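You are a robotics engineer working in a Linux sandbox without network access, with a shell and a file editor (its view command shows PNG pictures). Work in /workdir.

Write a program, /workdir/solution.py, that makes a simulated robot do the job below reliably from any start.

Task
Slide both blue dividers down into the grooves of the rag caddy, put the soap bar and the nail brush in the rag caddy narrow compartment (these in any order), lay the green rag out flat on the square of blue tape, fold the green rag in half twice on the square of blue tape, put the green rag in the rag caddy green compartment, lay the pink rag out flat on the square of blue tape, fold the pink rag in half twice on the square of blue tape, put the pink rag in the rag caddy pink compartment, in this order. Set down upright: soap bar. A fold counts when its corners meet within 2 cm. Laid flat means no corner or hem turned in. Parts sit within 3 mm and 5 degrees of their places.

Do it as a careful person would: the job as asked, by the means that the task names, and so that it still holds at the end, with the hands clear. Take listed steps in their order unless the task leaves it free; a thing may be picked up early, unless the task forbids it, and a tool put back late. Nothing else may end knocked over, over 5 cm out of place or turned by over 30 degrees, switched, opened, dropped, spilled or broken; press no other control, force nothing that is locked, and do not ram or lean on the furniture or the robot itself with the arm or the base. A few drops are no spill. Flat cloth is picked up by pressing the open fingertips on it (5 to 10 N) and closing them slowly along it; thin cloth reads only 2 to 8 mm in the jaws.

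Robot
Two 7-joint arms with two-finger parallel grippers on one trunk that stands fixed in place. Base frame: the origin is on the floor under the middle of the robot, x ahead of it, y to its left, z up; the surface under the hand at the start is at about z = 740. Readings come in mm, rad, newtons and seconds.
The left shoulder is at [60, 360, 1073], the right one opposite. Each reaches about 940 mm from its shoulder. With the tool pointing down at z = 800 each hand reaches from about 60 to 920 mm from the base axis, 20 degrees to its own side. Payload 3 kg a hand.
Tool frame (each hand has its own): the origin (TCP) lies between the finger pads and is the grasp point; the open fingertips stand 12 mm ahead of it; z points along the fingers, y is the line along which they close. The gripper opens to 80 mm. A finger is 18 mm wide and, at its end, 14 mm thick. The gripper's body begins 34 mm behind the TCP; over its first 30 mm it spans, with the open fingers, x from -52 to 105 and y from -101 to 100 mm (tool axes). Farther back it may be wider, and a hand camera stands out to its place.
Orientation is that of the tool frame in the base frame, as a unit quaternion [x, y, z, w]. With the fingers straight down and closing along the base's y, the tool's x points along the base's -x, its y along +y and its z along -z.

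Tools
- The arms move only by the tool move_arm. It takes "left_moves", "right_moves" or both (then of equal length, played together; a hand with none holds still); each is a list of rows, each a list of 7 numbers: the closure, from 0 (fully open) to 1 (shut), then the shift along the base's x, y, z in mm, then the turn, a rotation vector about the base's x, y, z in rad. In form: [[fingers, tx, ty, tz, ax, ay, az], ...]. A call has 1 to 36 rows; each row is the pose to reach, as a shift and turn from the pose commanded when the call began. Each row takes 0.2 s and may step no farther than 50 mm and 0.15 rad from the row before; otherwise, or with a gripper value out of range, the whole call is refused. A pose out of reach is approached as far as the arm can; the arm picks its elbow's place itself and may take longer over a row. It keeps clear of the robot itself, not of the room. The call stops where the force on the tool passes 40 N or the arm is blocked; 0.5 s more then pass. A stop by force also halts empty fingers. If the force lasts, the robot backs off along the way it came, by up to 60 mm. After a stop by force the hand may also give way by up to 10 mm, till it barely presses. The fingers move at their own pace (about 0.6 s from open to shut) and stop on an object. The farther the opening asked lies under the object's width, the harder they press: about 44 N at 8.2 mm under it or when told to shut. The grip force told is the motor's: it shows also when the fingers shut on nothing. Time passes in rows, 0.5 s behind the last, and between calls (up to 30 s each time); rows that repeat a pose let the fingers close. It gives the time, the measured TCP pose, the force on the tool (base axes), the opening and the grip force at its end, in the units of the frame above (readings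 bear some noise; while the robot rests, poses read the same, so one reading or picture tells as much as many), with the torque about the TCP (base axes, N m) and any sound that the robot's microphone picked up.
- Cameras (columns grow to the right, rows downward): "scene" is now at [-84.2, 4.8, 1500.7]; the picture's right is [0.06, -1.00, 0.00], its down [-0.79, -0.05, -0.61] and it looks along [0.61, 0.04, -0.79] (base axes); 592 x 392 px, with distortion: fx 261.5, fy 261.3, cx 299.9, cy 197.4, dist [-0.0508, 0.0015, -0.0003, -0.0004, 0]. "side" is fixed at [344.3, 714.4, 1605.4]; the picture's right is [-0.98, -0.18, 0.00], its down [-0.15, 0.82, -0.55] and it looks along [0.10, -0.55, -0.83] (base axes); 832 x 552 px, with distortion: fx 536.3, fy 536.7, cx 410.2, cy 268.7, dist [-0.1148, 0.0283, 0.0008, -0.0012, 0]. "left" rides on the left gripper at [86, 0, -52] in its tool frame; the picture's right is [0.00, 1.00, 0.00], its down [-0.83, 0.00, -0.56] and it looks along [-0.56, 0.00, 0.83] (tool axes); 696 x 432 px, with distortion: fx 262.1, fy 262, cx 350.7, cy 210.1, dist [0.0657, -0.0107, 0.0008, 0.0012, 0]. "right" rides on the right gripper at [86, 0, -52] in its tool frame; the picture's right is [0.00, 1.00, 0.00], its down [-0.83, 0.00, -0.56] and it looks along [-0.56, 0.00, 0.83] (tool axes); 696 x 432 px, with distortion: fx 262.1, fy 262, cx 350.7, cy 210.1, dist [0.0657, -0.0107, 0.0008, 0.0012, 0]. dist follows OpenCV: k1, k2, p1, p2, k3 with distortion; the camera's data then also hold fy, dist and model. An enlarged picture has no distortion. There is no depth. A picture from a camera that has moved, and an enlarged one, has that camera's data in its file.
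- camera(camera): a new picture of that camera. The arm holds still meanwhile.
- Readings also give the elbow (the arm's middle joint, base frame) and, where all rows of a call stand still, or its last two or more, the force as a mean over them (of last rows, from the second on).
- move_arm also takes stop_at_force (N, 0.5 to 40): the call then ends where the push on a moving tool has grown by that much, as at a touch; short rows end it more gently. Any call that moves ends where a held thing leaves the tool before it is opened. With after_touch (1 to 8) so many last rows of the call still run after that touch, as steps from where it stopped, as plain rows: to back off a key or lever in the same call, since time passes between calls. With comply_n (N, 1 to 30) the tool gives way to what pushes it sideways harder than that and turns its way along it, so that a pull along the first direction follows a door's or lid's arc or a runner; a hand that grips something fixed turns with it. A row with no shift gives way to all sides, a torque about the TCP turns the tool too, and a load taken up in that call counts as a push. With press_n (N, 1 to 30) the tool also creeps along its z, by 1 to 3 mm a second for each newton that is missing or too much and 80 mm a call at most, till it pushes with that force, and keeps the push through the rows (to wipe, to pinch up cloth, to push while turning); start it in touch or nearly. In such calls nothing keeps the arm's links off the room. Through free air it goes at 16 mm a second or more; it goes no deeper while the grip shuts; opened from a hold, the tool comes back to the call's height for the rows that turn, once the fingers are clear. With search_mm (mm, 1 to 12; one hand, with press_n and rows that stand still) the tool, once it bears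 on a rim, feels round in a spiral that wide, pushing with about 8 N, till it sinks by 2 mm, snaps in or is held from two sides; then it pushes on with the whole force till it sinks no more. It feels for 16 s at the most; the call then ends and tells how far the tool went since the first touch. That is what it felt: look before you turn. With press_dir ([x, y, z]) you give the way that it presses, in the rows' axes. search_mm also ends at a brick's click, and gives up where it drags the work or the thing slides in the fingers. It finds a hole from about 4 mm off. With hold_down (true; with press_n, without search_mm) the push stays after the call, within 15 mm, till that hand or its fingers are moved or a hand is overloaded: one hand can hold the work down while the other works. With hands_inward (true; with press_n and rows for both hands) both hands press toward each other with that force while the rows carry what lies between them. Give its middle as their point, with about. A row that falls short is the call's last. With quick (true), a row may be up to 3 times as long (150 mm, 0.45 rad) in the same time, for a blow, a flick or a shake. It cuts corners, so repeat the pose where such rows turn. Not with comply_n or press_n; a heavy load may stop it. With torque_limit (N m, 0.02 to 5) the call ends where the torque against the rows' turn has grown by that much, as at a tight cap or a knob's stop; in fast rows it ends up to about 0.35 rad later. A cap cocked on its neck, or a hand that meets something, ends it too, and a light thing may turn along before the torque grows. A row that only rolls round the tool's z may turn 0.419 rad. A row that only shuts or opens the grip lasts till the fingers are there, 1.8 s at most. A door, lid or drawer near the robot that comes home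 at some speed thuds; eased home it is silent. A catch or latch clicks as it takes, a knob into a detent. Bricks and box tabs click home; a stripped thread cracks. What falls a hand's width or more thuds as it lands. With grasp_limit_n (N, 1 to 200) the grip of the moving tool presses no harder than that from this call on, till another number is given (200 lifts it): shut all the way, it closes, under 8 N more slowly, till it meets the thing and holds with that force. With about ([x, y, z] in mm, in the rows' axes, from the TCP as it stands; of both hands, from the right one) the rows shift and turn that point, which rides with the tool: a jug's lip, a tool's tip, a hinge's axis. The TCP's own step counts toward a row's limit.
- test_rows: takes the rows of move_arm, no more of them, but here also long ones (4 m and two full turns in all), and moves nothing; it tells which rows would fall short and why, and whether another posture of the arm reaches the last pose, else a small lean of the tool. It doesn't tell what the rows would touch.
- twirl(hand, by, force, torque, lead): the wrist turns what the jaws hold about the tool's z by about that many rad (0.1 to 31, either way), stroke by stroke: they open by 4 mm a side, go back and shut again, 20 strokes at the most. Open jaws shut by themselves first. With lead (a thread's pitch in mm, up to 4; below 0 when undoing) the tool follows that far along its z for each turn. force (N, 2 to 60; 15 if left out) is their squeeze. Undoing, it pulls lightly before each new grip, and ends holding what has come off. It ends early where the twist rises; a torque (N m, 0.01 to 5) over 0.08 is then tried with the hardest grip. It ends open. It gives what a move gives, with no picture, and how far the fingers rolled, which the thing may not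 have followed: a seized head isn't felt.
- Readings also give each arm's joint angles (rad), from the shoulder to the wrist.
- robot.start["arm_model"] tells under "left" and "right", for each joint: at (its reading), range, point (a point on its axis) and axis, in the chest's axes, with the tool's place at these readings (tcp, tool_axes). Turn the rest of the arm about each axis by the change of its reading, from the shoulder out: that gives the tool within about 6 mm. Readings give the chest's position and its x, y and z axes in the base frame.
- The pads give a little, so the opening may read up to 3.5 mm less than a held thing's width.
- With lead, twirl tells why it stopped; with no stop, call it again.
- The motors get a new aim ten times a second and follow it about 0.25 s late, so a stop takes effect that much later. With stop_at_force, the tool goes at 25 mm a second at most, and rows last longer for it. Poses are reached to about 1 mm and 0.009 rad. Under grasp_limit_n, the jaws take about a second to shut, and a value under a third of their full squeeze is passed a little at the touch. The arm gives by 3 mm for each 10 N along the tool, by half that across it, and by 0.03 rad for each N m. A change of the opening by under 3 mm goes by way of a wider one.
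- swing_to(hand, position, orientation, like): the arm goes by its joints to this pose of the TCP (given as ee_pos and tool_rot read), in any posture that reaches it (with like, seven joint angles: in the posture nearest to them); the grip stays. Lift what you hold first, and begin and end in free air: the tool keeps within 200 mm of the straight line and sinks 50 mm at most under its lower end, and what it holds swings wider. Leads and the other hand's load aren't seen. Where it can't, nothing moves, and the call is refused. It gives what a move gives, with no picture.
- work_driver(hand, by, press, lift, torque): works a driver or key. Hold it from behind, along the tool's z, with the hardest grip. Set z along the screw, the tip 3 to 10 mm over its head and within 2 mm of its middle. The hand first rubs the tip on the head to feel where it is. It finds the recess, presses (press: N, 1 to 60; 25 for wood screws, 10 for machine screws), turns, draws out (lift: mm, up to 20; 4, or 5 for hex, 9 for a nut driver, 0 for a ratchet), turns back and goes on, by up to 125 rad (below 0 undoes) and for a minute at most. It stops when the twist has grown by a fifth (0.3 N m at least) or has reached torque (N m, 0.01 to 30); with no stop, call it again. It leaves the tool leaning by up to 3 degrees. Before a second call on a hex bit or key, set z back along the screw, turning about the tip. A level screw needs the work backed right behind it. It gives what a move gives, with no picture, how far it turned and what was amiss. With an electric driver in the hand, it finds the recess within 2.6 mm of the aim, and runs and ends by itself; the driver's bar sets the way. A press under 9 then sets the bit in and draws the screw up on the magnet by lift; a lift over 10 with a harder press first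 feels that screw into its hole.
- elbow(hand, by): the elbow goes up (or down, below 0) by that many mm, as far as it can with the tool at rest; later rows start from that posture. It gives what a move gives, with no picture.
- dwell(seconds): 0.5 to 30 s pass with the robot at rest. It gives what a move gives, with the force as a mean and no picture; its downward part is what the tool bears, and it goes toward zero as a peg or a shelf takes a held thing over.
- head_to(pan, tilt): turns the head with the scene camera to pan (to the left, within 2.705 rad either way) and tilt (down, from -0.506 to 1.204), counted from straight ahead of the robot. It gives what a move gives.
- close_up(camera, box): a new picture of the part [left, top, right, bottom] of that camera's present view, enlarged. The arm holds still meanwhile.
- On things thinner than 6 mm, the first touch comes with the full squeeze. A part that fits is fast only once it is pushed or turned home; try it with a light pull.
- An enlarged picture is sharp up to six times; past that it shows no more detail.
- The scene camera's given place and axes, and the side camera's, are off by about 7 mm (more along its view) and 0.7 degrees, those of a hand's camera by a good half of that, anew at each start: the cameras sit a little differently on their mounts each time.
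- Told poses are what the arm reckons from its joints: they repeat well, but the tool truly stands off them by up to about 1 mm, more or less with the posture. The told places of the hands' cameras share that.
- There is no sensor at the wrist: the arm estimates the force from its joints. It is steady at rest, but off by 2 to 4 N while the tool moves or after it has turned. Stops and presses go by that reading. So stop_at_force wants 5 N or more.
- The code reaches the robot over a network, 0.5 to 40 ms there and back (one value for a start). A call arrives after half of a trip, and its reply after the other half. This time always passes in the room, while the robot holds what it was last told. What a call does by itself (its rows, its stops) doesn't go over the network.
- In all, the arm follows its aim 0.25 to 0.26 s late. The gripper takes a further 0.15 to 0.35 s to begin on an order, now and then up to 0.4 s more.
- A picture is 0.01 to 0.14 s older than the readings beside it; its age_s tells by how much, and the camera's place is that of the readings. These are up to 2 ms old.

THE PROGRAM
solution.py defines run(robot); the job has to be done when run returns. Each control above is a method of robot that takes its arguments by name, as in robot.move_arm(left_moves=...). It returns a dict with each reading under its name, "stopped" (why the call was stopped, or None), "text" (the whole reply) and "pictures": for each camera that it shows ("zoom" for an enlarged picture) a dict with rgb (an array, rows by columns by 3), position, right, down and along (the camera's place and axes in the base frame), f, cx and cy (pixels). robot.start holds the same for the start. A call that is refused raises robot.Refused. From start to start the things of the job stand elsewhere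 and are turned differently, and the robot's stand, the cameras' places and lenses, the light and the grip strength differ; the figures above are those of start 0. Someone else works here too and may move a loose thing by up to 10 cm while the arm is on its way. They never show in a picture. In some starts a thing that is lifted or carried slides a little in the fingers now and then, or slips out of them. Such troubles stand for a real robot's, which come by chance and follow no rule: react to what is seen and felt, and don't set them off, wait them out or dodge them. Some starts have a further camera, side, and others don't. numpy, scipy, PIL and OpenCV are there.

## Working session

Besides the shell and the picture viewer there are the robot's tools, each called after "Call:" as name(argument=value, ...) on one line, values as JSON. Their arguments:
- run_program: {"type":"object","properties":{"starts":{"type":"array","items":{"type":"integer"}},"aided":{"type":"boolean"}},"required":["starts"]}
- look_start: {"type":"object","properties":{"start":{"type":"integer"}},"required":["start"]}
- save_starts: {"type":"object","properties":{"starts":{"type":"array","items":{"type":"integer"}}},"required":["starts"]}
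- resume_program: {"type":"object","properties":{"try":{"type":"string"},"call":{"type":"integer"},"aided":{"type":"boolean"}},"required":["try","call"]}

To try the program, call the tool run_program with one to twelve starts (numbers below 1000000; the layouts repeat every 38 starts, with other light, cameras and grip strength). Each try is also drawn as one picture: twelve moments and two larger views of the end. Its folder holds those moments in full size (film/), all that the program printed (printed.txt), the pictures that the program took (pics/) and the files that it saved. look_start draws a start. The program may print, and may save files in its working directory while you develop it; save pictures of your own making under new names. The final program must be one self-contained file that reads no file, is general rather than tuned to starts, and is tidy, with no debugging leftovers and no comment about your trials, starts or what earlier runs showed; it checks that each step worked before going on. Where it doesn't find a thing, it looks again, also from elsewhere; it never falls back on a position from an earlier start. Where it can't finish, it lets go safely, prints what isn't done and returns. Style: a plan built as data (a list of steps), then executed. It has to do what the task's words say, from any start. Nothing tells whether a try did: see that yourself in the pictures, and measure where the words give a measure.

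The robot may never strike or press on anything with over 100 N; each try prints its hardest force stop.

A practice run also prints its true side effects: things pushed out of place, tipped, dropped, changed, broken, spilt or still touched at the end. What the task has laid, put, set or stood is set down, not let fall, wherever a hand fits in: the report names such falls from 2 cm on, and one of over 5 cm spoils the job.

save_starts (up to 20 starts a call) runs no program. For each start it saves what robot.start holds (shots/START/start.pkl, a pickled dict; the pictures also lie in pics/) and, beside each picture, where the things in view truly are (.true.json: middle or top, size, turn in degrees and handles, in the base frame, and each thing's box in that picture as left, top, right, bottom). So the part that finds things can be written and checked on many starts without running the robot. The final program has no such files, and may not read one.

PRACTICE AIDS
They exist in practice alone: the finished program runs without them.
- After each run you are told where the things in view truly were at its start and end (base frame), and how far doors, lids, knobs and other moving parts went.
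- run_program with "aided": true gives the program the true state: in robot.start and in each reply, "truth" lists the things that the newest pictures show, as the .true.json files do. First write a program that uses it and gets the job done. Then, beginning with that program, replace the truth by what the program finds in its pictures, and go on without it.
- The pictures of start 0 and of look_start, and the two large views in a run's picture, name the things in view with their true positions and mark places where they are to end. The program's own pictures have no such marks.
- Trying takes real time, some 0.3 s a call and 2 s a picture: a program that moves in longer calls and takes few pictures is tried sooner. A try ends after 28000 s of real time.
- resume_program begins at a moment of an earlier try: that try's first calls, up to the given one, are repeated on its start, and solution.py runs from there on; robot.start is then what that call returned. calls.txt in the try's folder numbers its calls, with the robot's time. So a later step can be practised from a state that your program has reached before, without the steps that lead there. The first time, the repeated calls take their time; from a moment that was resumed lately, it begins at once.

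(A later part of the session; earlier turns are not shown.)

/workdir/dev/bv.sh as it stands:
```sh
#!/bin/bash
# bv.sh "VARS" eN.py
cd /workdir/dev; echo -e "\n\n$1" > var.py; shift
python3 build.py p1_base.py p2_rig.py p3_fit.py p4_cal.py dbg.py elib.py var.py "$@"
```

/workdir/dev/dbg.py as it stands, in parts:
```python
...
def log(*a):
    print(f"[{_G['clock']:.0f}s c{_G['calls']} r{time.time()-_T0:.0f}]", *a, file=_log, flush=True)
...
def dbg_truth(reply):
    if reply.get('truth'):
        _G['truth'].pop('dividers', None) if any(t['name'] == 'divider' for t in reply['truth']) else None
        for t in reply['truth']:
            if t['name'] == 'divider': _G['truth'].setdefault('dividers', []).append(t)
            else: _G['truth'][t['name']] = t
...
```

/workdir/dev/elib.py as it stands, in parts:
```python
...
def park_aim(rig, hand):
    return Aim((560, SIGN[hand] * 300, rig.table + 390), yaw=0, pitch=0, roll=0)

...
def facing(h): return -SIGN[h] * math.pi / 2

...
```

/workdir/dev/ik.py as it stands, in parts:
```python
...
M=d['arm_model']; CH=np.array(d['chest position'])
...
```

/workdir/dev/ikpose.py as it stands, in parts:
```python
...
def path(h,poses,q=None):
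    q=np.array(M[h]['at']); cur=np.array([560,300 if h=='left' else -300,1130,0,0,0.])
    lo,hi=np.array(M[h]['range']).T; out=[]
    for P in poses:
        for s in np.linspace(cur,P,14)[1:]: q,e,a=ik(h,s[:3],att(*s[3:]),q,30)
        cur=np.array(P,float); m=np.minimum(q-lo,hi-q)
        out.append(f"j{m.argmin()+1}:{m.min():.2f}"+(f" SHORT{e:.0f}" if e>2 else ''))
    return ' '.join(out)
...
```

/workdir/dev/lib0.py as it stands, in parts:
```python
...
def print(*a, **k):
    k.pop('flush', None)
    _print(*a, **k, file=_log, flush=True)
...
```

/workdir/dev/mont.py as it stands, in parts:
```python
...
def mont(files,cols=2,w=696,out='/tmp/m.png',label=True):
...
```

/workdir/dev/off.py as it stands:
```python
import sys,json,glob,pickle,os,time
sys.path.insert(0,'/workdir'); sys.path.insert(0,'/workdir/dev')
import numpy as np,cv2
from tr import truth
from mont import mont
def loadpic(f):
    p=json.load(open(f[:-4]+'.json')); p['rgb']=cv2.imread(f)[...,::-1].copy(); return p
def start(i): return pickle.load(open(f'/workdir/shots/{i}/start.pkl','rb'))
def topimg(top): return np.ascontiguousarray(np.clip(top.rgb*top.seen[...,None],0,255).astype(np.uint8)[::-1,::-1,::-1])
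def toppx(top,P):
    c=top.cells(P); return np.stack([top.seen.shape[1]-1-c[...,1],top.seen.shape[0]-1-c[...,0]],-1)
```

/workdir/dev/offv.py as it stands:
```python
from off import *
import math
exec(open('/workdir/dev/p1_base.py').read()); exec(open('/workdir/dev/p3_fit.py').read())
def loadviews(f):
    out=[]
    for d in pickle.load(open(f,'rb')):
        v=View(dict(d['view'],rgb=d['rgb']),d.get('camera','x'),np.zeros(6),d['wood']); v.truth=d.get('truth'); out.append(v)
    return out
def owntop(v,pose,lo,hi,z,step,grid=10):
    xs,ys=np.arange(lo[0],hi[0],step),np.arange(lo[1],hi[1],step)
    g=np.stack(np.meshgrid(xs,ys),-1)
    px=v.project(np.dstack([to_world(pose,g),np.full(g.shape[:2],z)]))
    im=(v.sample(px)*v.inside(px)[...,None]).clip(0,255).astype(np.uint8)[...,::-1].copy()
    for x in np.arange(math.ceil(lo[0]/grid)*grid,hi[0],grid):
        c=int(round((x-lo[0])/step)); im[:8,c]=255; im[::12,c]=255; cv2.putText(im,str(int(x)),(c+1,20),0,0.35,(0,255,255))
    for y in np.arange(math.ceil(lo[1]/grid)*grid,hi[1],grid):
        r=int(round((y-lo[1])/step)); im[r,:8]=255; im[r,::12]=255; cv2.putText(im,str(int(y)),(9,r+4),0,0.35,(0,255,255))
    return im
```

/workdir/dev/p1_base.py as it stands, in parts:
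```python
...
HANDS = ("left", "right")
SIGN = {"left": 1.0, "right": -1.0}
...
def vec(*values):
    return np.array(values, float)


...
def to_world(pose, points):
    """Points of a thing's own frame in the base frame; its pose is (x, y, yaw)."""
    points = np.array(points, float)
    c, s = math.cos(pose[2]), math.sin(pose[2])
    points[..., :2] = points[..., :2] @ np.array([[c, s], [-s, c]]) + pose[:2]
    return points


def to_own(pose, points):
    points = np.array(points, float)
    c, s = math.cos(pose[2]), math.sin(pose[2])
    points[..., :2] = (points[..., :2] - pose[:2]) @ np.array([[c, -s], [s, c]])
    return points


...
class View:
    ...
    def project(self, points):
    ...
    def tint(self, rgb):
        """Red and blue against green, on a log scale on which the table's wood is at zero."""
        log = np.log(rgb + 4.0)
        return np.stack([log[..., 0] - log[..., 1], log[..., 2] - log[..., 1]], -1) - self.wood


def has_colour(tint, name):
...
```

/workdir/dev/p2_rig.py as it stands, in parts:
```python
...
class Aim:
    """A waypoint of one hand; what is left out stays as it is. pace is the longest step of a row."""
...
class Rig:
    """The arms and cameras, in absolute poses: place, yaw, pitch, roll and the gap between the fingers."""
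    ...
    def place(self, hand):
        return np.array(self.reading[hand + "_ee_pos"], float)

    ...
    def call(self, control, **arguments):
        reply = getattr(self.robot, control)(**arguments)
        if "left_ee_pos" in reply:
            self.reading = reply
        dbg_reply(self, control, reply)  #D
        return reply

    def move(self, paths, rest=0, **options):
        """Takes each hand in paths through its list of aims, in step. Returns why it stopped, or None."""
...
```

View /tmp/m.png

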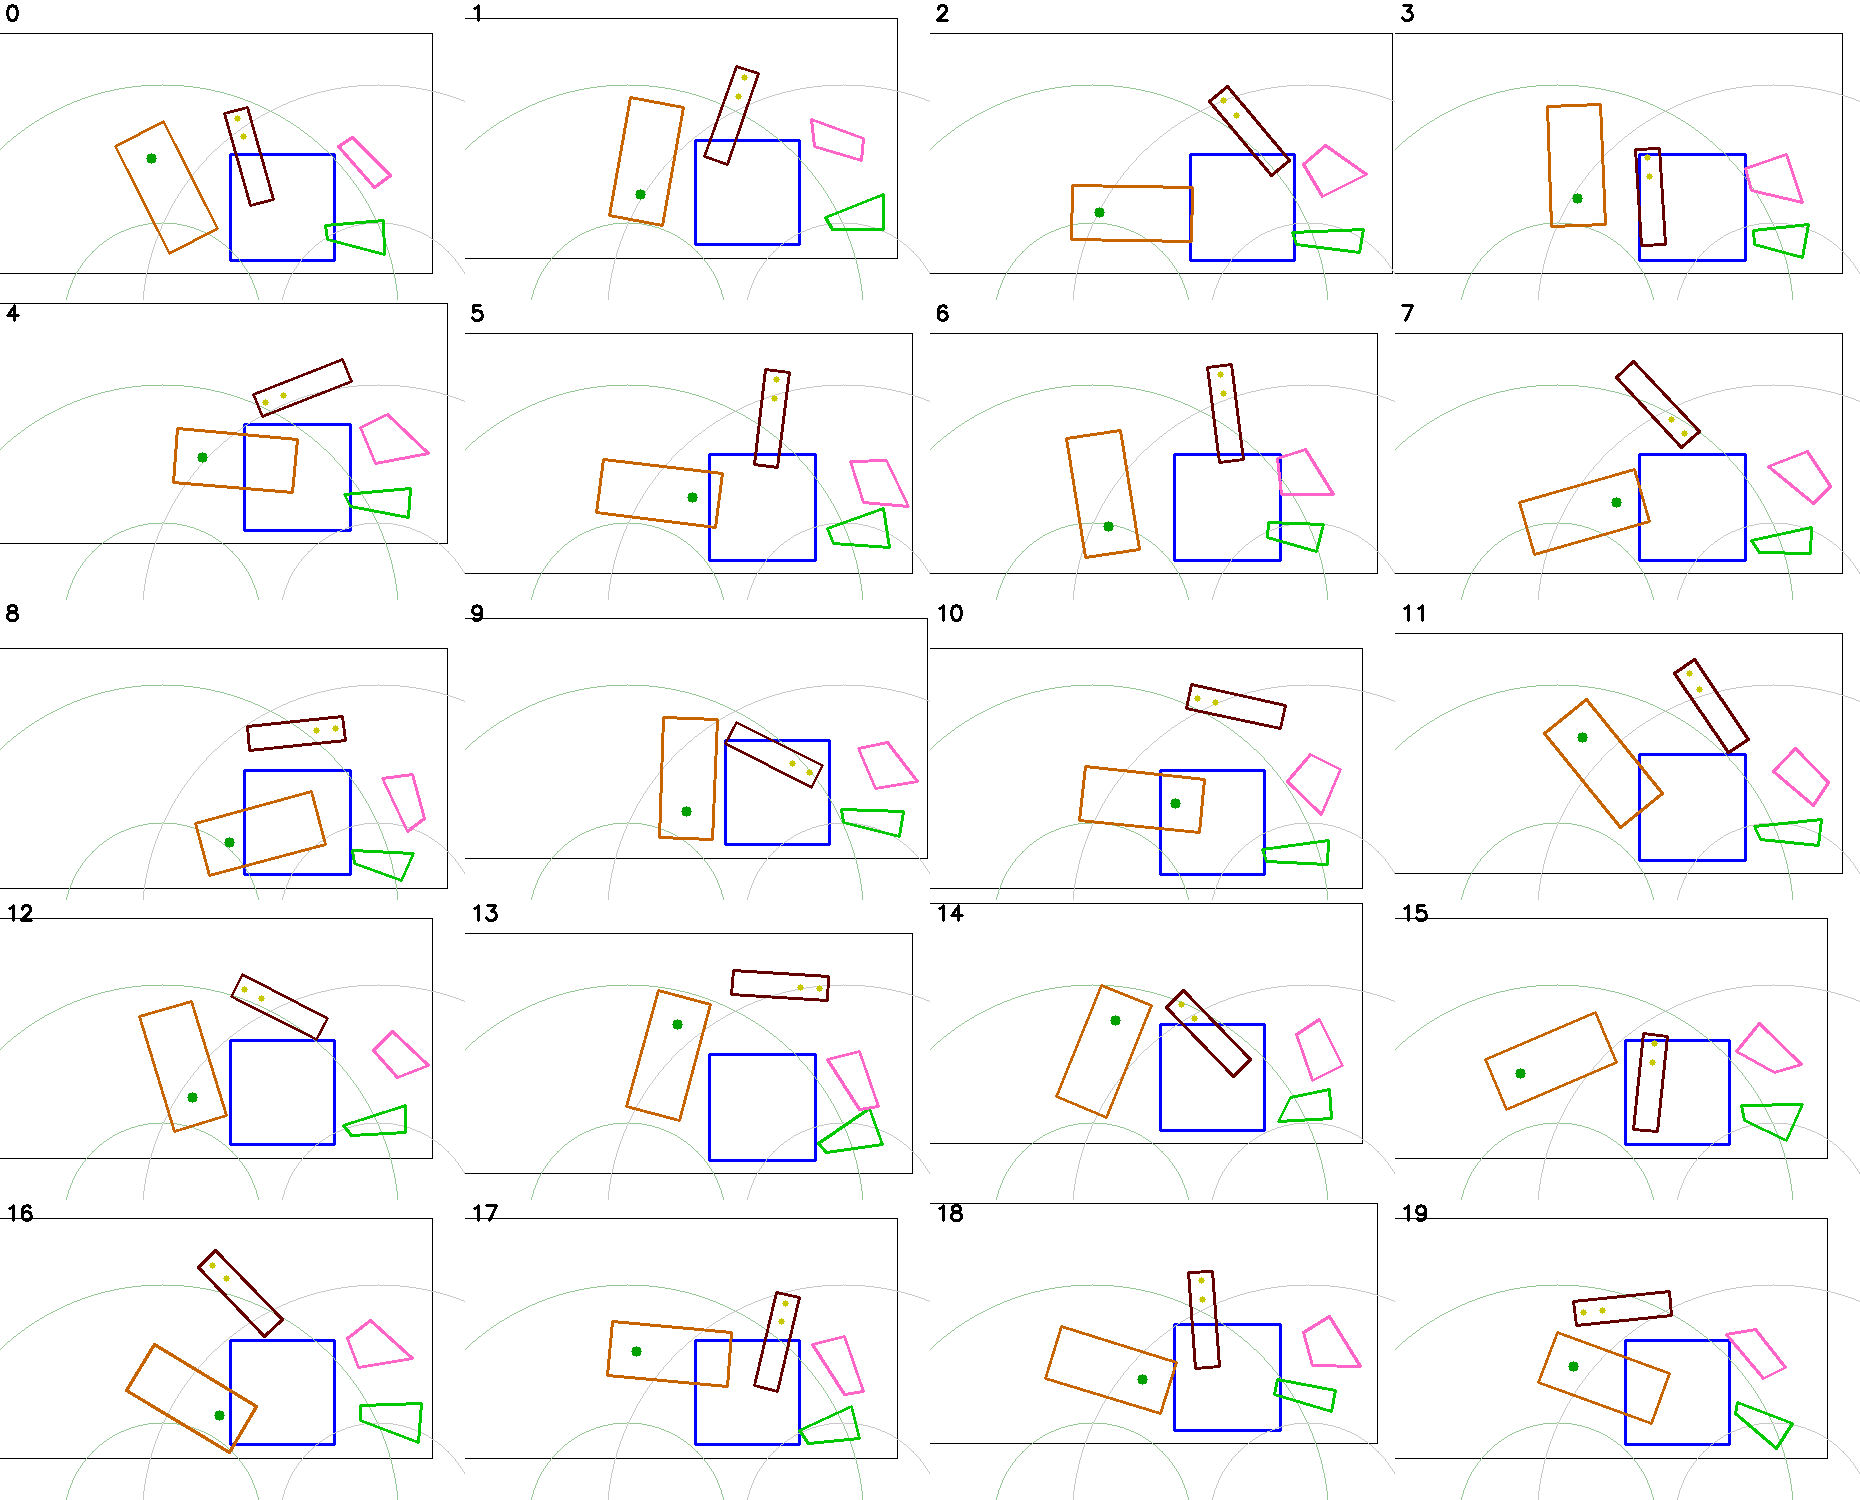

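```bash
cd /workdir/dev
ls ../runs/006_start*/scan*.pkl; python3 - <<'E'
from offv import *
ims=[]
for r,f in (('12',None),('13',None),('1',None)):
    fs=sorted(glob.glob(f'/workdir/runs/006_start{r}/scan*.pkl'))
    for f in fs:
        vs=loadviews(f); D=pickle.load(open(f,'rb'))
        print(f,len(vs),vs[0].place,D[0]['state'],np.array(D[0]['truth']['own_corners']).tolist())
        ims.append(np.hstack([v.rgb.astype(np.uint8)[:,258:443,::-1] for v in vs[:6]]))
mont(ims,2,900,label=False)
E
```

```text
../runs/006_start1/scan1.pkl
../runs/006_start1/scan2.pkl
../runs/006_start12/scan1.pkl
../runs/006_start12/scan2.pkl
../runs/006_start13/scan1.pkl
../runs/006_start13/scan2.pkl
../runs/006_start50/scan1.pkl
../runs/006_start50/scan2.pkl
../runs/006_start6/scan1.pkl
../runs/006_start6/scan2.pkl
../runs/006_start7/scan1.pkl
../runs/006_start7/scan2.pkl
/workdir/runs/006_start12/scan1.pkl 6 [524.8991279  277.09999314 948.58019787] [ 5.19400000e+02 -4.59000000e+01  1.27450000e+03  3.25364504e-01
 -1.64932063e-03 -2.29704875e-03  0.00000000e+00] [[494.0, -103.0, 986.0], [487.0, -27.0, 1043.0], [536.0, -41.0, 1278.0], [506.0, 9.0, 1148.0]]
/workdir/runs/006_start12/scan2.pkl 10 [ 513.81019931 -284.92153749  949.12753615] [ 5.20100000e+02  4.46000000e+01  1.27470000e+03 -3.81861807e+00
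 -2.44530337e-03  5.10267042e-03  0.00000000e+00] [[532.0, 35.0, 1268.0], [501.0, 23.0, 1034.0], [510.0, 116.0, 944.0], [480.0, -10.0, 1074.0]]
/workdir/runs/006_start13/scan1.pkl 6 [515.84833692 287.03325292 943.42273094] [ 5.19800000e+02 -4.46000000e+01  1.27470000e+03  3.23393212e-01
  3.21971333e-04 -1.97382166e-03  0.00000000e+00] [[547.0, -78.0, 1069.0], [533.0, -11.0, 999.0], [528.0, -34.0, 1083.0], [516.0, -55.0, 1235.0]]
/workdir/runs/006_start13/scan2.pkl 10 [ 515.74830713 -282.43047504  953.63154204] [ 5.20200000e+02  4.50000000e+01  1.27500000e+03 -3.82240548e+00
 -3.88689033e-03 -4.98595712e-03  0.00000000e+00] [[571.0, 66.0, 1079.0], [518.0, 48.0, 1254.0], [530.0, 15.0, 1050.0], [467.0, 79.0, 936.0]]
/workdir/runs/006_start1/scan1.pkl 6 [517.39834615 286.32641056 942.94155453] [ 5.20300000e+02 -4.50000000e+01  1.27490000e+03  3.21417491e-01
  3.94890747e-03  6.40145357e-04  0.00000000e+00] [[503.0, -111.0, 933.0], [517.0, -65.0, 1049.0], [532.0, -41.0, 1282.0], [542.0, -33.0, 1039.0]]
/workdir/runs/006_start1/scan2.pkl 10 [ 523.31978865 -284.25662402  950.1115006 ] [ 5.19700000e+02  4.45000000e+01  1.27510000e+03 -3.82051131e+00
 -6.65908672e-04 -1.88573900e-03  0.00000000e+00] [[531.0, 35.0, 1273.0], [534.0, 56.0, 1038.0], [443.0, 89.0, 935.0], [547.0, 68.0, 1065.0]]
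```

View /tmp/m.png

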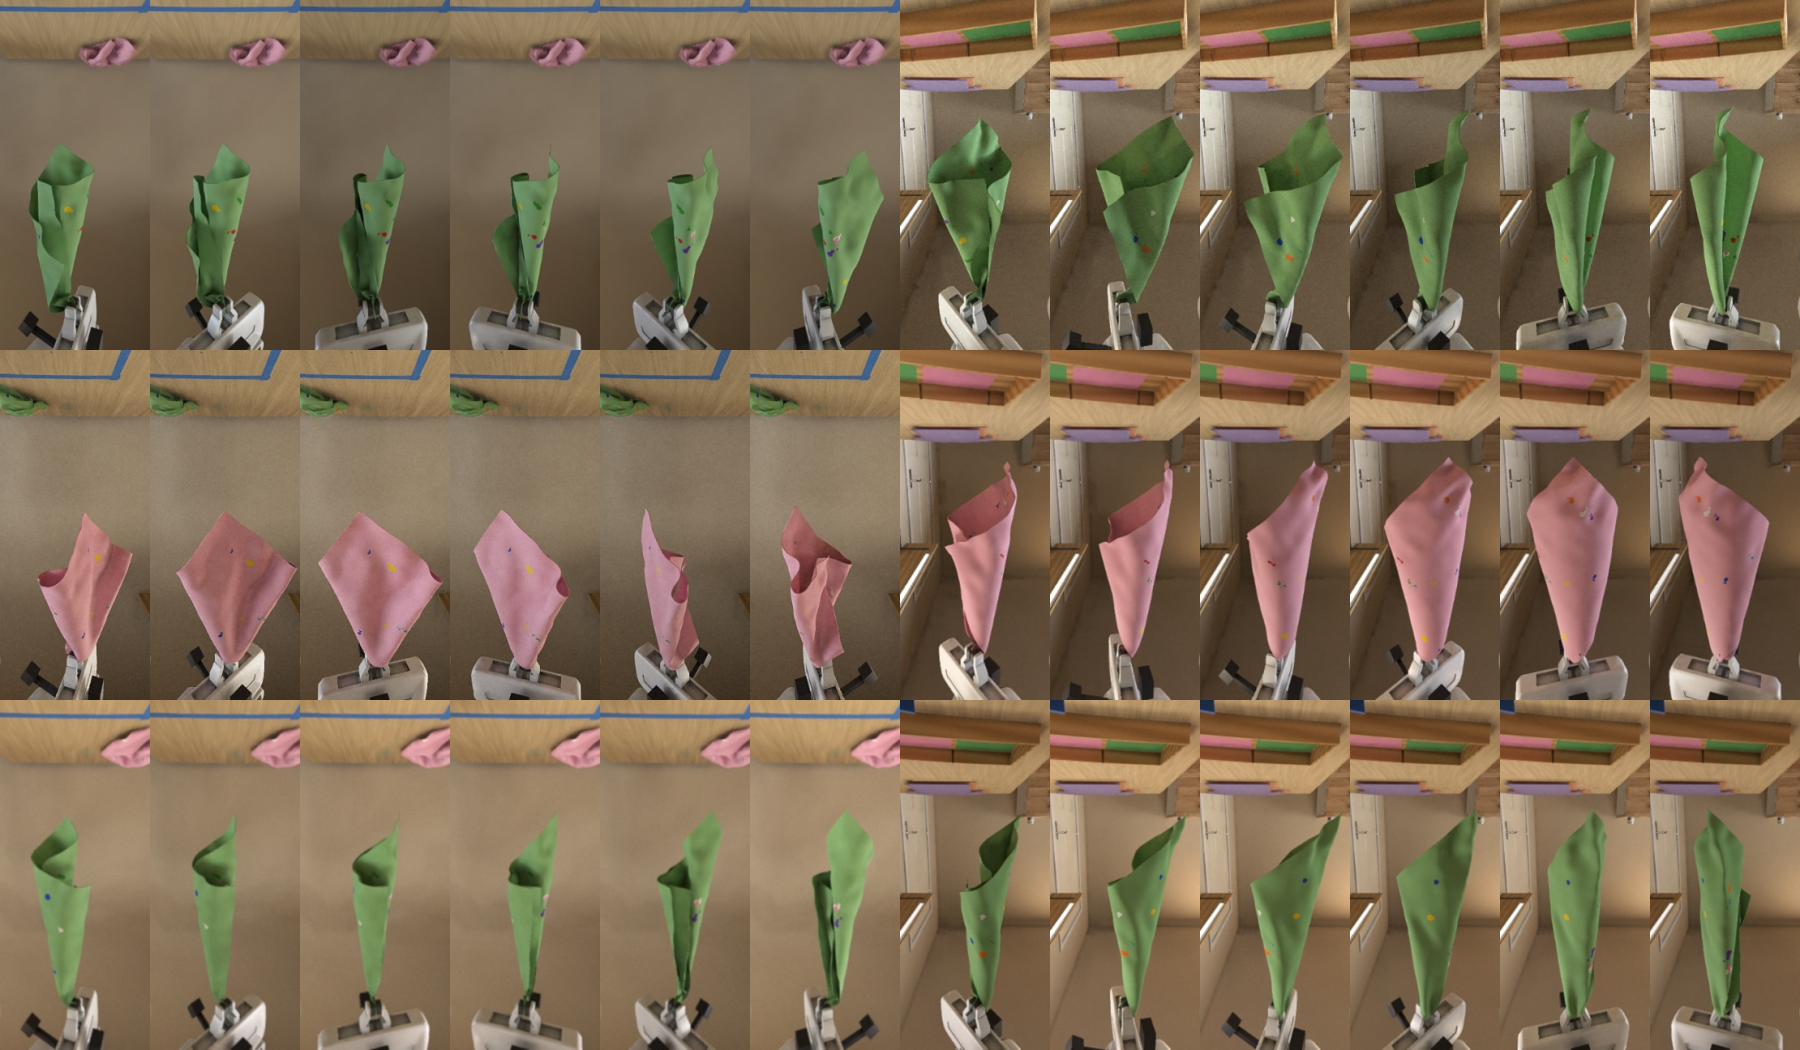

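```bash
cd /workdir/dev; cat e8.py | head -45; cat ikpose.py; head -44 ik.py; grep -h "took" ../runs/006_*/log.txt | cut -c1-200
```

```text
def run(robot):
    rig = rig_resume(robot)
    T = vec(490, -40)
    c = peek(rig, 'green', T)[:, :2]
    m = {'left': (c[0] + c[1]) / 2, 'right': (c[2] + c[3]) / 2}
    e = unit(m['left'] - m['right'])
    P = {h: m[h] - SIGN[h] * 18 * e for h in HANDS}
    span = norm(P['left'] - P['right'])
    rig.move({h: [Aim(at(P[h], 860), yaw=facing(h) + wrap(bearing(e) - math.pi / 2), gap=36), Aim(at(P[h], 768)), Aim(at(P[h], 752), pace=6)] for h in HANDS}, rest=1)
    say(rig, 'down')
    rig.move({h: [Aim(gap=0)] for h in HANDS}, rest=1)
    say(rig, 'pinched'); fingers(rig, *HANDS); true_rag('green')
    rig.move({h: [Aim((None, None, 800), pace=25), Aim((None, None, 895), pace=40), Aim((T[0] + 170, T[1] + SIGN[h] * span / 2, 895), yaw=facing(h))] for h in HANDS})
    say(rig, 'top'); [rig.look(h) for h in HANDS]; true_rag('green')
    rig.move({h: [Aim((None, None, 870)), Aim((T[0] + 70, None, 825), pace=30), Aim((T[0] - 40, None, 768), pace=30), Aim((T[0] - 52, None, 759), pace=10)] for h in HANDS})
    say(rig, 'laid'); fingers(rig, *HANDS); true_rag('green')
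    rig.move({h: [Aim(gap=24)] for h in HANDS})
    fingers(rig, 'left'); true_rag('green')
    rig.move({h: [Aim((T[0] - 90, None, 759), pace=10), Aim((None, None, 800), pace=20)] for h in HANDS})
    for h in HANDS: rig.look(h)
    rig.move({h: [Aim((None, None, 900)), park_aim(rig, h)] for h in HANDS})
    c = peek(rig, 'green', T)[:, :2]
    log('FOLD1 miss', norm(c[0] - c[1]), norm(c[2] - c[3]))
    # second fold, one hand
    a, b = (c[0] + c[1]) / 2, (c[2] + c[3]) / 2
    e = unit(a - b); p = (a + b) / 2 + left_of(e) * 62
    h = 'left'
    rig.go(h, Aim(at(p, 860), yaw=wrap(bearing(e) - math.pi / 2), gap=44), Aim(at(p, 770)), Aim(at(p, 753.5), pace=6), rest=1)
    say(rig, 'down', h)
    rig.go(h, Aim(gap=0), rest=1)
    say(rig, 'pinched', h); fingers(rig, h); true_rag('green')
    rig.go(h, Aim((None, None, 800), pace=25), Aim((None, None, 900), pace=40), Aim((T[0], T[1] - 160, 900), yaw=0))
    say(rig, 'top', h); rig.look(h); peek(rig, 'green', vec(T[0], T[1] - 160), 100, 830)
    rig.go(h, Aim((None, None, 875)), Aim((None, T[1] - 65, 830), pace=30), Aim((None, T[1] + 40, 772), pace=30), Aim((None, T[1] + 52, 763), pace=10))
    say(rig, 'laid', h); fingers(rig, h); true_rag('green')
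    rig.go(h, Aim(gap=28))
    rig.go(h, Aim((None, T[1] + 95, 763), pace=10), Aim((None, None, 810), pace=20))
    rig.look(h)
    rig.go(h, Aim((None, None, 900)), park_aim(rig, h))
    c = peek(rig, 'green', T, 110)
    log('FOLD2 miss', np.linalg.norm(c[:, None] - c[None], axis=2))
from ik import *
D=np.diag([-1.,1,-1])
def T(v): return Rot.from_rotvec(v).as_matrix()
def att(yaw,pitch,roll): return T([0,0,yaw])@T([roll,0,0])@T([0,pitch,0])@D
def path(h,poses,q=None):
    q=np.array(M[h]['at']); cur=np.array([560,300 if h=='left' else -300,1130,0,0,0.])
    lo,hi=np.array(M[h]['range']).T; out=[]
    for P in poses:
        for s in np.linspace(cur,P,14)[1:]: q,e,a=ik(h,s[:3],att(*s[3:]),q,30)
        cur=np.array(P,float); m=np.minimum(q-lo,hi-q)
        out.append(f"j{m.argmin()+1}:{m.min():.2f}"+(f" SHORT{e:.0f}" if e>2 else ''))
    return ' '.join(out)
if __name__=='__main__':
    print(np.round(M['left']['range'],2).tolist()); print(np.round(M['left']['at'],2))
    Q=math.pi/2
    for Tx,Ty in ((390,-140),(390,-40),(540,-140),(540,-40)):
        print('T',Tx,Ty)
        for name,a in (('side',Q),('line Lnear',math.pi),('line Rnear',0.)):
            for r in (0.45,-0.45):
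                res=[]
                for h,S in (('left',1),('right',-1)):
                    yaw=a-math.pi*(h=='left')
                    back=np.array([math.sin(a),-math.cos(a)])*np.sign(r)
                    ps=[[*(np.array([Tx,Ty])+S*44*np.array([math.cos(a),math.sin(a)])+back*d),z,yaw,-0.38,S*rr] for d,z,rr in ((0,756,0),(130,880,r),(50,825,r),(-50,770,0))]
                    res.append(h[0]+' '+path(h,ps))
                print('  ',name,r,' | '.join(res))
import pickle,numpy as np,math
from scipy.spatial.transform import Rotation as Rot
from scipy.optimize import least_squares
d=pickle.load(open('/workdir/shots/0/start.pkl','rb'))
M=d['arm_model']; CH=np.array(d['chest position'])
def rod(a,t):
    K=np.array([[0,-a[2],a[1]],[a[2],0,-a[0]],[-a[1],a[0],0]]); return np.eye(3)+math.sin(t)*K+(1-math.cos(t))*K@K
def fk(h,q,full=False):
    m=M[h]; R=np.eye(3); t=np.zeros(3); P=[];A=[]
    for i in range(7):
        a=np.array(m['axis'][i]); a/=np.linalg.norm(a); p=np.array(m['point'][i])
        P.append(R@p+t+CH); A.append(R@a)
        Ri=rod(a,q[i]-m['at'][i]); t=R@(p-Ri@p)+t; R=R@Ri
    out=(R@np.array(m['tcp'])+t+CH, R@np.array(m['tool_axes']).T)
    return out+(np.array(P),np.array(A)) if full else out
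def ik(h,p,R,q0=None,n=80):
    lo,hi=np.array(M[h]['range']).T
    q=np.array(M[h]['at'] if q0 is None else q0,float)
    for it in range(n):
        pp,RR,P,A=fk(h,q,True)
        e=np.r_[(p-pp)/300,Rot.from_matrix(R@RR.T).as_rotvec()]
        if np.abs(e).max()<1e-3: break
        J=np.vstack([np.cross(A,pp-P).T/300,A.T])
        for _ in range(3):
            dq=J.T@np.linalg.solve(J@J.T+1e-3*np.eye(6),e)
            bad=((q<=lo+1e-6)&(dq<0))|((q>=hi-1e-6)&(dq>0))
            if not bad.any(): break
            J[:,bad]=0
        q=np.clip(q+dq*min(1,0.3/np.abs(dq).max()),lo,hi)
    return q,np.linalg.norm(p-pp),np.linalg.norm(e[3:])
if __name__=='__main__':
    D=np.diag([-1.,1,-1])
    for z in (752,800,900,1050,1150,1250):
        ok=[]
        for r in range(140,900,10):
            p=np.array([60+r*0.94,-360+r*0.342,z]); q,e,a=ik('right',p,D)
            if e<1 and a<0.01: ok.append(r)
        print(z,min(ok),max(ok))
    for r in (200,220,240,260,280,300):
        q,e,a=ik('right',np.array([60+r*0.94,-360+r*0.342,752]),D); print(r,q.round(2),round(e,1),round(a,3))
    for tilt in (0,10,20,30,45):
        R=Rot.from_rotvec([0,-math.radians(tilt),0]).as_matrix()@D
        ok=[r for r in range(700,1000,5) if ik('right',np.array([60+r,-360,780]),R)[1]<1]
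        print('tilt',tilt,max(ok))
[43s c34 r88] took | l p[540.   13.8 944.1] y-90.0 F[-1.3 -3.1  2. ] w2.0 g24.2 e[ 248  264 1322] | r p[ 520.6  -45.3 1274.6] y194.8 F[ 1.1  2.7 -2.7] w2.9 g5.4 e[ 133 -310 1387]
[74s c62 r186] took | l p[ 520.4   44.9 1275. ] y28.1 F[-1.5 -0.6  0.2] w2.0 g23.8 e[ 132  310 1387] | r p[ 518.3   19.5 1070.3] y90.0 F[-0.7  0.8 -3.8] w2.4 g23.5 e[ 170 -303 1374]
[40s c34 r86] took | l p[ 519.    19.4 1003.9] y-89.9 F[-1.7  2.  -2.8] w1.8 g19.5 e[ 201  282 1357] | r p[ 519.7  -45.6 1274.3] y234.8 F[ 2.3 -1.2  0.7] w3.2 g20.5 e[ 132 -309 1388]
[78s c62 r200] took | l p[ 520.7   44.8 1274.9] y-205.8 F[-1.6  2.5  1.1] w1.8 g19.6 e[ 134  309 1386] | r p[ 490.5    2.9 1063.4] y89.7 F[ 0.8 -2.1  2.2] w2.8 g20.0 e[ 153 -313 1383]
[50s c34 r108] took | l p[ 511.9    9.6 1014.3] y-90.0 F[-3.9 -3.1 -0.4] w2.6 g11.3 e[ 191  285 1363] | r p[ 520.   -44.8 1275.2] y47.8 F[ 1.4  1.7 -1.9] w2.8 g7.3 e[ 132 -310 1386]
[81s c62 r202] took | l p[ 520.2   44.8 1275.1] y28.5 F[-0.2  1.9  1. ] w2.6 g11.2 e[ 131  310 1388] | r p[ 526.8    9.1 1083. ] y90.0 F[0.7 3.4 2.3] w3.0 g36.8 e[ 161 -292 1376]
[44s c34 r97] took | l p[503.9  20.  966.3] y-89.9 F[ 0.2  0.5 -0.3] w1.9 g29.0 e[ 216  273 1345] | r p[ 520.5  -45.  1274.4] y224.7 F[-0.7  3.5  0. ] w3.2 g5.6 e[ 133 -309 1387]
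[80s c62 r213] took | l p[ 520.1   44.7 1274.9] y-188.5 F[ 2.   2.4 -0.1] w1.9 g29.5 e[ 133  310 1387] | r p[ 512.   -19.7 1071.2] y89.8 F[-0.1  1.4  2.5] w1.9 g28.8 e[ 161 -319 1381]
[48s c34 r57] took | l p[ 493.4 -173.9  839.8] y-90.5 F[ 3.4  0.4 -2. ] w0.0 g25.1 e[ 250  160 1248] | r p[ 520.1  -45.1 1274.8] y-12.7 F[ 0.  -0.3 -0.8] w0.0 g0.0 e[ 131 -311 1387]
[78s c62 r91] took | l p[ 519.9   45.  1275.3] y29.2 F[1.2 0.4 1. ] w0.0 g26.0 e[ 132  308 1388] | r p[ 560.3 -337.8  871.2] y90.4 F[-1.2  5.9  0.7] w0.0 g25.8 e[ 324 -337 1263]
[45s c34 r52] took | l p[ 568.5 -187.1  839.7] y-90.6 F[ 3.6 -2.5 -0.2] w0.0 g17.4 e[ 273  151 1206] | r p[ 519.6  -44.1 1275.6] y-27.8 F[-2.1 -0.5  0.2] w0.5 g0.2 e[ 132 -309 1388]
[78s c62 r87] took | l p[ 519.    45.7 1274.2] y43.0 F[-0.2 -0.7 -0.9] w0.0 g17.3 e[ 129  311 1388] | r p[ 504.4 -341.4  921.4] y90.5 F[ 3.7 -0.7 -1.6] w0.0 g17.0 e[ 264 -341 1328]
```

```bash
cd /workdir/dev; cat > t_hull.py <<'E'
from offv import *
def hull(shots, colour):
    step=3.0
    axis=np.arange(-135,136,step); zs=np.arange(-390,-100,step)
    cells=np.stack(np.meshgrid(axis,axis,zs,indexing='ij'),-1).reshape(-1,3)
    for view,pose,z in shots:
        mask=has_colour(view.tint(cv2.GaussianBlur(view.rgb,(0,0),0.7)),colour)
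        mask=ndimage.binary_fill_holes(ndimage.binary_closing(mask,iterations=2))
        gap=ndimage.distance_transform_edt(~mask)
        px=view.project(to_world(pose,cells)+vec(0,0,z))
        near=ndimage.map_coordinates(gap,px.T[::-1],order=1,cval=99)
        cells=cells[near<2.5]
    return cells
ims=[]
for f in sorted(glob.glob('/workdir/runs/006_start*/scan*.pkl')):
    vs=loadviews(f); D=pickle.load(open(f,'rb'))
    t=time.time()
    shots=[(v,vec(d['state'][0],d['state'][1],d['state'][3]),d['state'][2]) for v,d in zip(vs,D)]
    c=hull(shots[:6],D[0]['colour'])
    tr=[]
    for s,d in zip(shots,D):
        k=np.array(d['truth']['own_corners']); k=k[np.argmin(k[:,2])]; tr.append(to_own(s[1],k)-vec(0,0,s[2]))
    tr=np.array(tr)
    if not len(c): print(f,'empty'); continue
    z0=c[:,2].min(); tip=c[c[:,2]<z0+4].mean(0)
    print(f[14:],len(c),round(time.time()-t,2),tip.round(),tr.mean(0).round(),np.ptp(tr,axis=0).round())
    im=np.zeros((91,91,3),np.uint8)
    for dz,col in ((90,(60,60,60)),(60,(0,0,255)),(36,(0,255,0)),(18,(255,0,0)),(3,(255,255,255))):
        s=c[np.abs(c[:,2]-z0-dz)<1]; ij=np.rint((s[:,:2]+135)/3).astype(int); im[ij[:,0],ij[:,1]]=col
    im[45,45]=(0,255,255)
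    ims.append(cv2.resize(im,None,fx=3,fy=3,interpolation=cv2.INTER_NEAREST))
mont(ims,6,273,label=False)
E
python3 t_hull.py
```

```text
006_start1/scan1.pkl 28407 1.45 [ -24.  -39. -331.] [ -27.  -45. -346.] [25. 19.  6.]
006_start1/scan2.pkl 33549 1.09 [  85.    2. -334.] [  94.   -3. -340.] [ 9. 35.  2.]
006_start12/scan1.pkl 32575 0.9 [ -37.  -37. -271.] [ -46.  -39. -287.] [ 8. 10.  2.]
006_start12/scan2.pkl 42946 1.14 [  49.   -8. -314.] [  54.  -29. -339.] [52. 34. 15.]
006_start13/scan1.pkl 42366 0.99 [  34.   35. -268.] [  29.   31. -276.] [17. 13.  1.]
006_start13/scan2.pkl 56682 0.91 [  -5.    1. -381.] [  58.   13. -340.] [ 8. 12.  2.]
006_start50/scan1.pkl 36942 1.02 [ -32.  -40. -295.] [ -39.  -43. -302.] [4. 9. 5.]
006_start50/scan2.pkl 46119 1.19 [  70.  -12. -328.] [  75.  -10. -343.] [ 5. 23.  2.]
/workdir/runs/006_start6/scan1.pkl empty
006_start6/scan2.pkl 91 0.76 [  -5.    2. -386.] [ 118.   -9. -534.] [822. 966.   1.]
/workdir/runs/006_start7/scan1.pkl empty
006_start7/scan2.pkl 335 0.64 [  -5.    2. -382.] [ 124.   17. -534.] [ 891. 1026.    0.]
```

View /tmp/m.png

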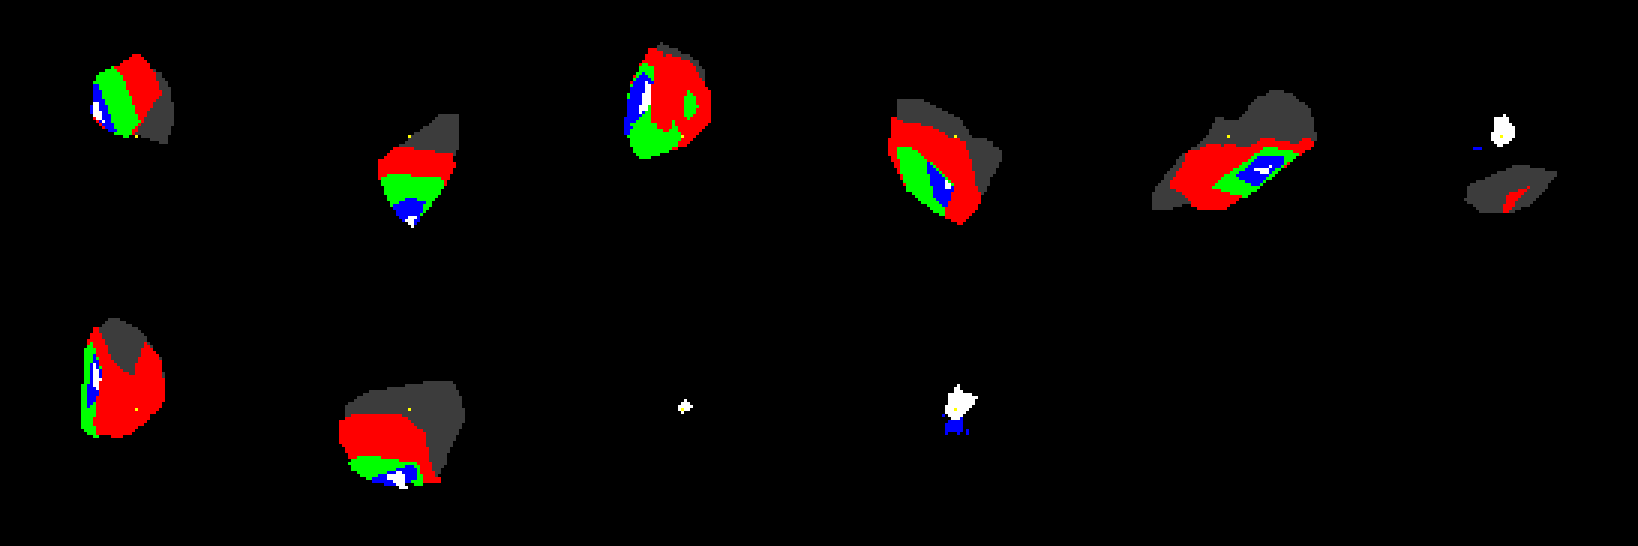

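```bash
cd /workdir/dev; python3 - <<'E'
from offv import *
for f in ['12/scan2','1/scan2','50/scan2','1/scan1','13/scan2']:
    D=pickle.load(open(f'/workdir/runs/006_start{f}.pkl','rb'))
    tr=[]
    for d in D:
        k=np.array(d['truth']['own_corners']); k=k[np.argmin(k[:,2])]; s=d['state']; tr.append(to_own(vec(s[0],s[1],s[3]),k)[:2])
    print(f,np.rint(tr).astype(int).tolist())
E
sed -n 36,60p ../runs/006_start12/calls.txt | cut -c1-150; python3 - <<'E'
import sys; sys.path.insert(0,'/workdir/dev')
from ikpose import *
Q=math.pi/2
print(np.round(M['left']['range'],2).tolist())
for h,S in (('left',1),('right',-1)):
  for pitch in (-1.2,-1.57,-1.9):
    for z in (940,1000,1060):
        print(h,pitch,z,path(h,[[520,S*230,1120,-S*Q,0,0],[520,S*205,1010,-S*Q,-1.2,0],[520,S*100,z,-S*Q,pitch,0],[520,-S*20,z,-S*Q,pitch,0],[520,-S*110,z,-S*Q,pitch,0]]))
E
```

```text
12/scan2 [[53, -49], [87, -20], [77, -16], [76, -16], [41, -19], [36, -26], [40, -26], [43, -33], [52, -38], [36, -50]]
1/scan2 [[88, 14], [94, 10], [95, 1], [94, 9], [97, 8], [95, -3], [94, -11], [90, -22], [95, -19], [97, -21]]
50/scan2 [[77, -12], [78, -1], [76, -3], [76, -2], [73, -24], [76, -10], [74, -9], [75, -13], [74, -13], [74, -15]]
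1/scan1 [[-37, -57], [-26, -42], [-26, -44], [-35, -38], [-28, -43], [-12, -46]]
13/scan2 [[63, 7], [63, 8], [59, 9], [59, 15], [57, 16], [56, 16], [55, 19], [56, 14], [56, 12], [58, 16]]
36 45.9 s move_arm
37 47.2 s move_arm
38 52.7 s move_arm
39 52.7 s camera
40 54.2 s move_arm
41 54.2 s camera
42 55.8 s move_arm
43 55.8 s camera
44 57.3 s move_arm
45 57.4 s camera
46 58.9 s move_arm
47 58.9 s camera
48 60.6 s move_arm
49 60.6 s camera
50 62.2 s move_arm
51 62.2 s camera
52 63.7 s move_arm
53 63.7 s camera
54 65.3 s move_arm
55 65.3 s camera
56 66.8 s move_arm
57 66.8 s camera
58 74.6 s move_arm
59 74.6 s camera
60 76.5 s move_arm
[[-2.86, 2.86], [-1.73, 1.73], [-2.86, 2.86], [0.1, 3.04], [-2.86, 2.86], [-0.58, 3.12], [-3.65, 2.08]]
left -1.2 940 j4:0.83 j4:0.62 j4:0.67 j4:0.80 j4:0.97
left -1.2 1000 j4:0.83 j4:0.62 j4:0.65 j4:0.78 j4:0.95
left -1.2 1060 j4:0.83 j4:0.62 j4:0.66 j4:0.79 j4:0.96
left -1.57 940 j4:0.83 j4:0.62 j4:0.70 j4:0.80 j5:0.79
left -1.57 1000 j4:0.83 j4:0.62 j4:0.66 j4:0.76 j5:0.80
left -1.57 1060 j4:0.83 j4:0.62 j4:0.64 j4:0.75 j5:0.84
left -1.9 940 j4:0.83 j4:0.62 j4:0.77 j5:0.83 j5:0.70
left -1.9 1000 j4:0.83 j4:0.62 j4:0.70 j4:0.79 j5:0.67
left -1.9 1060 j4:0.83 j4:0.62 j4:0.65 j4:0.75 j5:0.66
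right -1.2 940 j4:0.83 j4:0.62 j4:0.67 j4:0.80 j4:0.97
right -1.2 1000 j4:0.83 j4:0.62 j4:0.65 j4:0.78 j4:0.95
right -1.2 1060 j4:0.83 j4:0.62 j4:0.66 j4:0.79 j4:0.96
right -1.57 940 j4:0.83 j4:0.62 j4:0.70 j4:0.80 j5:0.77
right -1.57 1000 j4:0.83 j4:0.62 j4:0.66 j4:0.76 j5:0.79
right -1.57 1060 j4:0.83 j4:0.62 j4:0.64 j4:0.75 j5:0.83
right -1.9 940 j4:0.83 j4:0.62 j4:0.77 j5:0.81 j5:0.67
right -1.9 1000 j4:0.83 j4:0.62 j4:0.70 j5:0.79 j5:0.65
right -1.9 1060 j4:0.83 j4:0.62 j4:0.65 j4:0.75 j5:0.64
```

```bash
cd /workdir/dev; cat > e22.py <<'E'


def run(robot):
    dbg_truth(robot.start)
    rig = Rig(robot)
    home = {h: robot.start[h + '_joint angles'] for h in HANDS}
    def st(tag): log(tag, *[(h[0], rig.place(h), np.array(rig.reading[h + '_elbow']).astype(int), np.round(rig.reading[h + '_joint angles'], 2).tolist()) for h in HANDS])
    for Ty in (-90, -140):
        for x, z in ((600, 1010), (495, 960), (400, 880), (340, 840), (300, 815), (275, 815), (275, 880), (400, 1000)):
            rig.move({h: [Aim((x, Ty + SIGN[h] * 116, z), yaw=facing(h), gap=30)] for h in HANDS})
            st(f'{Ty} {x} {z}')
        rig.move({h: [park_aim(rig, h)] for h in HANDS}); st('park')
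        for h in HANDS:
            r = rig.call('swing_to', hand=h, position=[560, SIGN[h] * 300, 1130], orientation=[0, 1, 0, 0], like=home[h])
        st('reset')
E
./bv.sh "" e22.py
```

```text
596 lines
```

Call:
run_program(starts=[10])

```text
start 10: the program ran to its end; ended at 38 s after 22 calls; force stops 0; side effects: none; picture: runs/028_start10/film.png
truly, at the start (base frame, mm): rag caddy middle [466.0, 194.0, 760.0], turned -6.0 degrees; divider middle [784.0, -186.0, 769.0], turned 78.0 degrees; divider middle [741.0, -177.0, 769.0], turned 78.0 degrees; soap bar middle [790.0, -51.0, 764.0], turned 168.0 degrees; rag caddy narrow compartment top [486.0, 366.0, 746.0], turned -6.0 degrees; nail brush middle [804.0, 11.0, 764.0], turned 168.0 degrees; green rag middle [302.0, -333.0, 757.0], its own corners [[250.0, -422.0, 741.0], [284.0, -345.0, 741.0], [299.0, -208.0, 741.0], [285.0, -367.0, 775.0]], 26% lying open; square of blue tape top [390.0, -40.0, 740.0], turned -90.0 degrees; rag caddy green compartment top [454.0, 85.0, 746.0], turned -6.0 degrees; pink rag middle [529.0, -393.0, 757.0], its own corners [[548.0, -436.0, 741.0], [577.0, -316.0, 744.0], [550.0, -292.0, 773.0], [427.0, -434.0, 741.0]], 37% lying open; rag caddy pink compartment top [473.0, 258.0, 746.0], turned -6.0 degrees
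truly, at the end (base frame, mm): rag caddy middle [466.0, 194.0, 760.0], turned -6.0 degrees; divider middle [784.0, -186.0, 769.0], turned 78.0 degrees; divider middle [741.0, -177.0, 769.0], turned 78.0 degrees; soap bar middle [790.0, -51.0, 764.0], turned 168.0 degrees; rag caddy narrow compartment top [486.0, 366.0, 746.0], turned -6.0 degrees; nail brush middle [804.0, 11.0, 764.0], turned 168.0 degrees; green rag middle [302.0, -333.0, 757.0], its own corners [[250.0, -422.0, 741.0], [284.0, -345.0, 741.0], [299.0, -208.0, 741.0], [285.0, -367.0, 775.0]], 26% lying open; square of blue tape top [390.0, -40.0, 740.0], turned -90.0 degrees; rag caddy green compartment top [454.0, 85.0, 746.0], turned -6.0 degrees; pink rag middle [529.0, -393.0, 757.0], its own corners [[548.0, -436.0, 741.0], [577.0, -316.0, 744.0], [550.0, -292.0, 773.0], [427.0, -434.0, 741.0]], 37% lying open; rag caddy pink compartment top [473.0, 258.0, 746.0], turned -6.0 degrees
```

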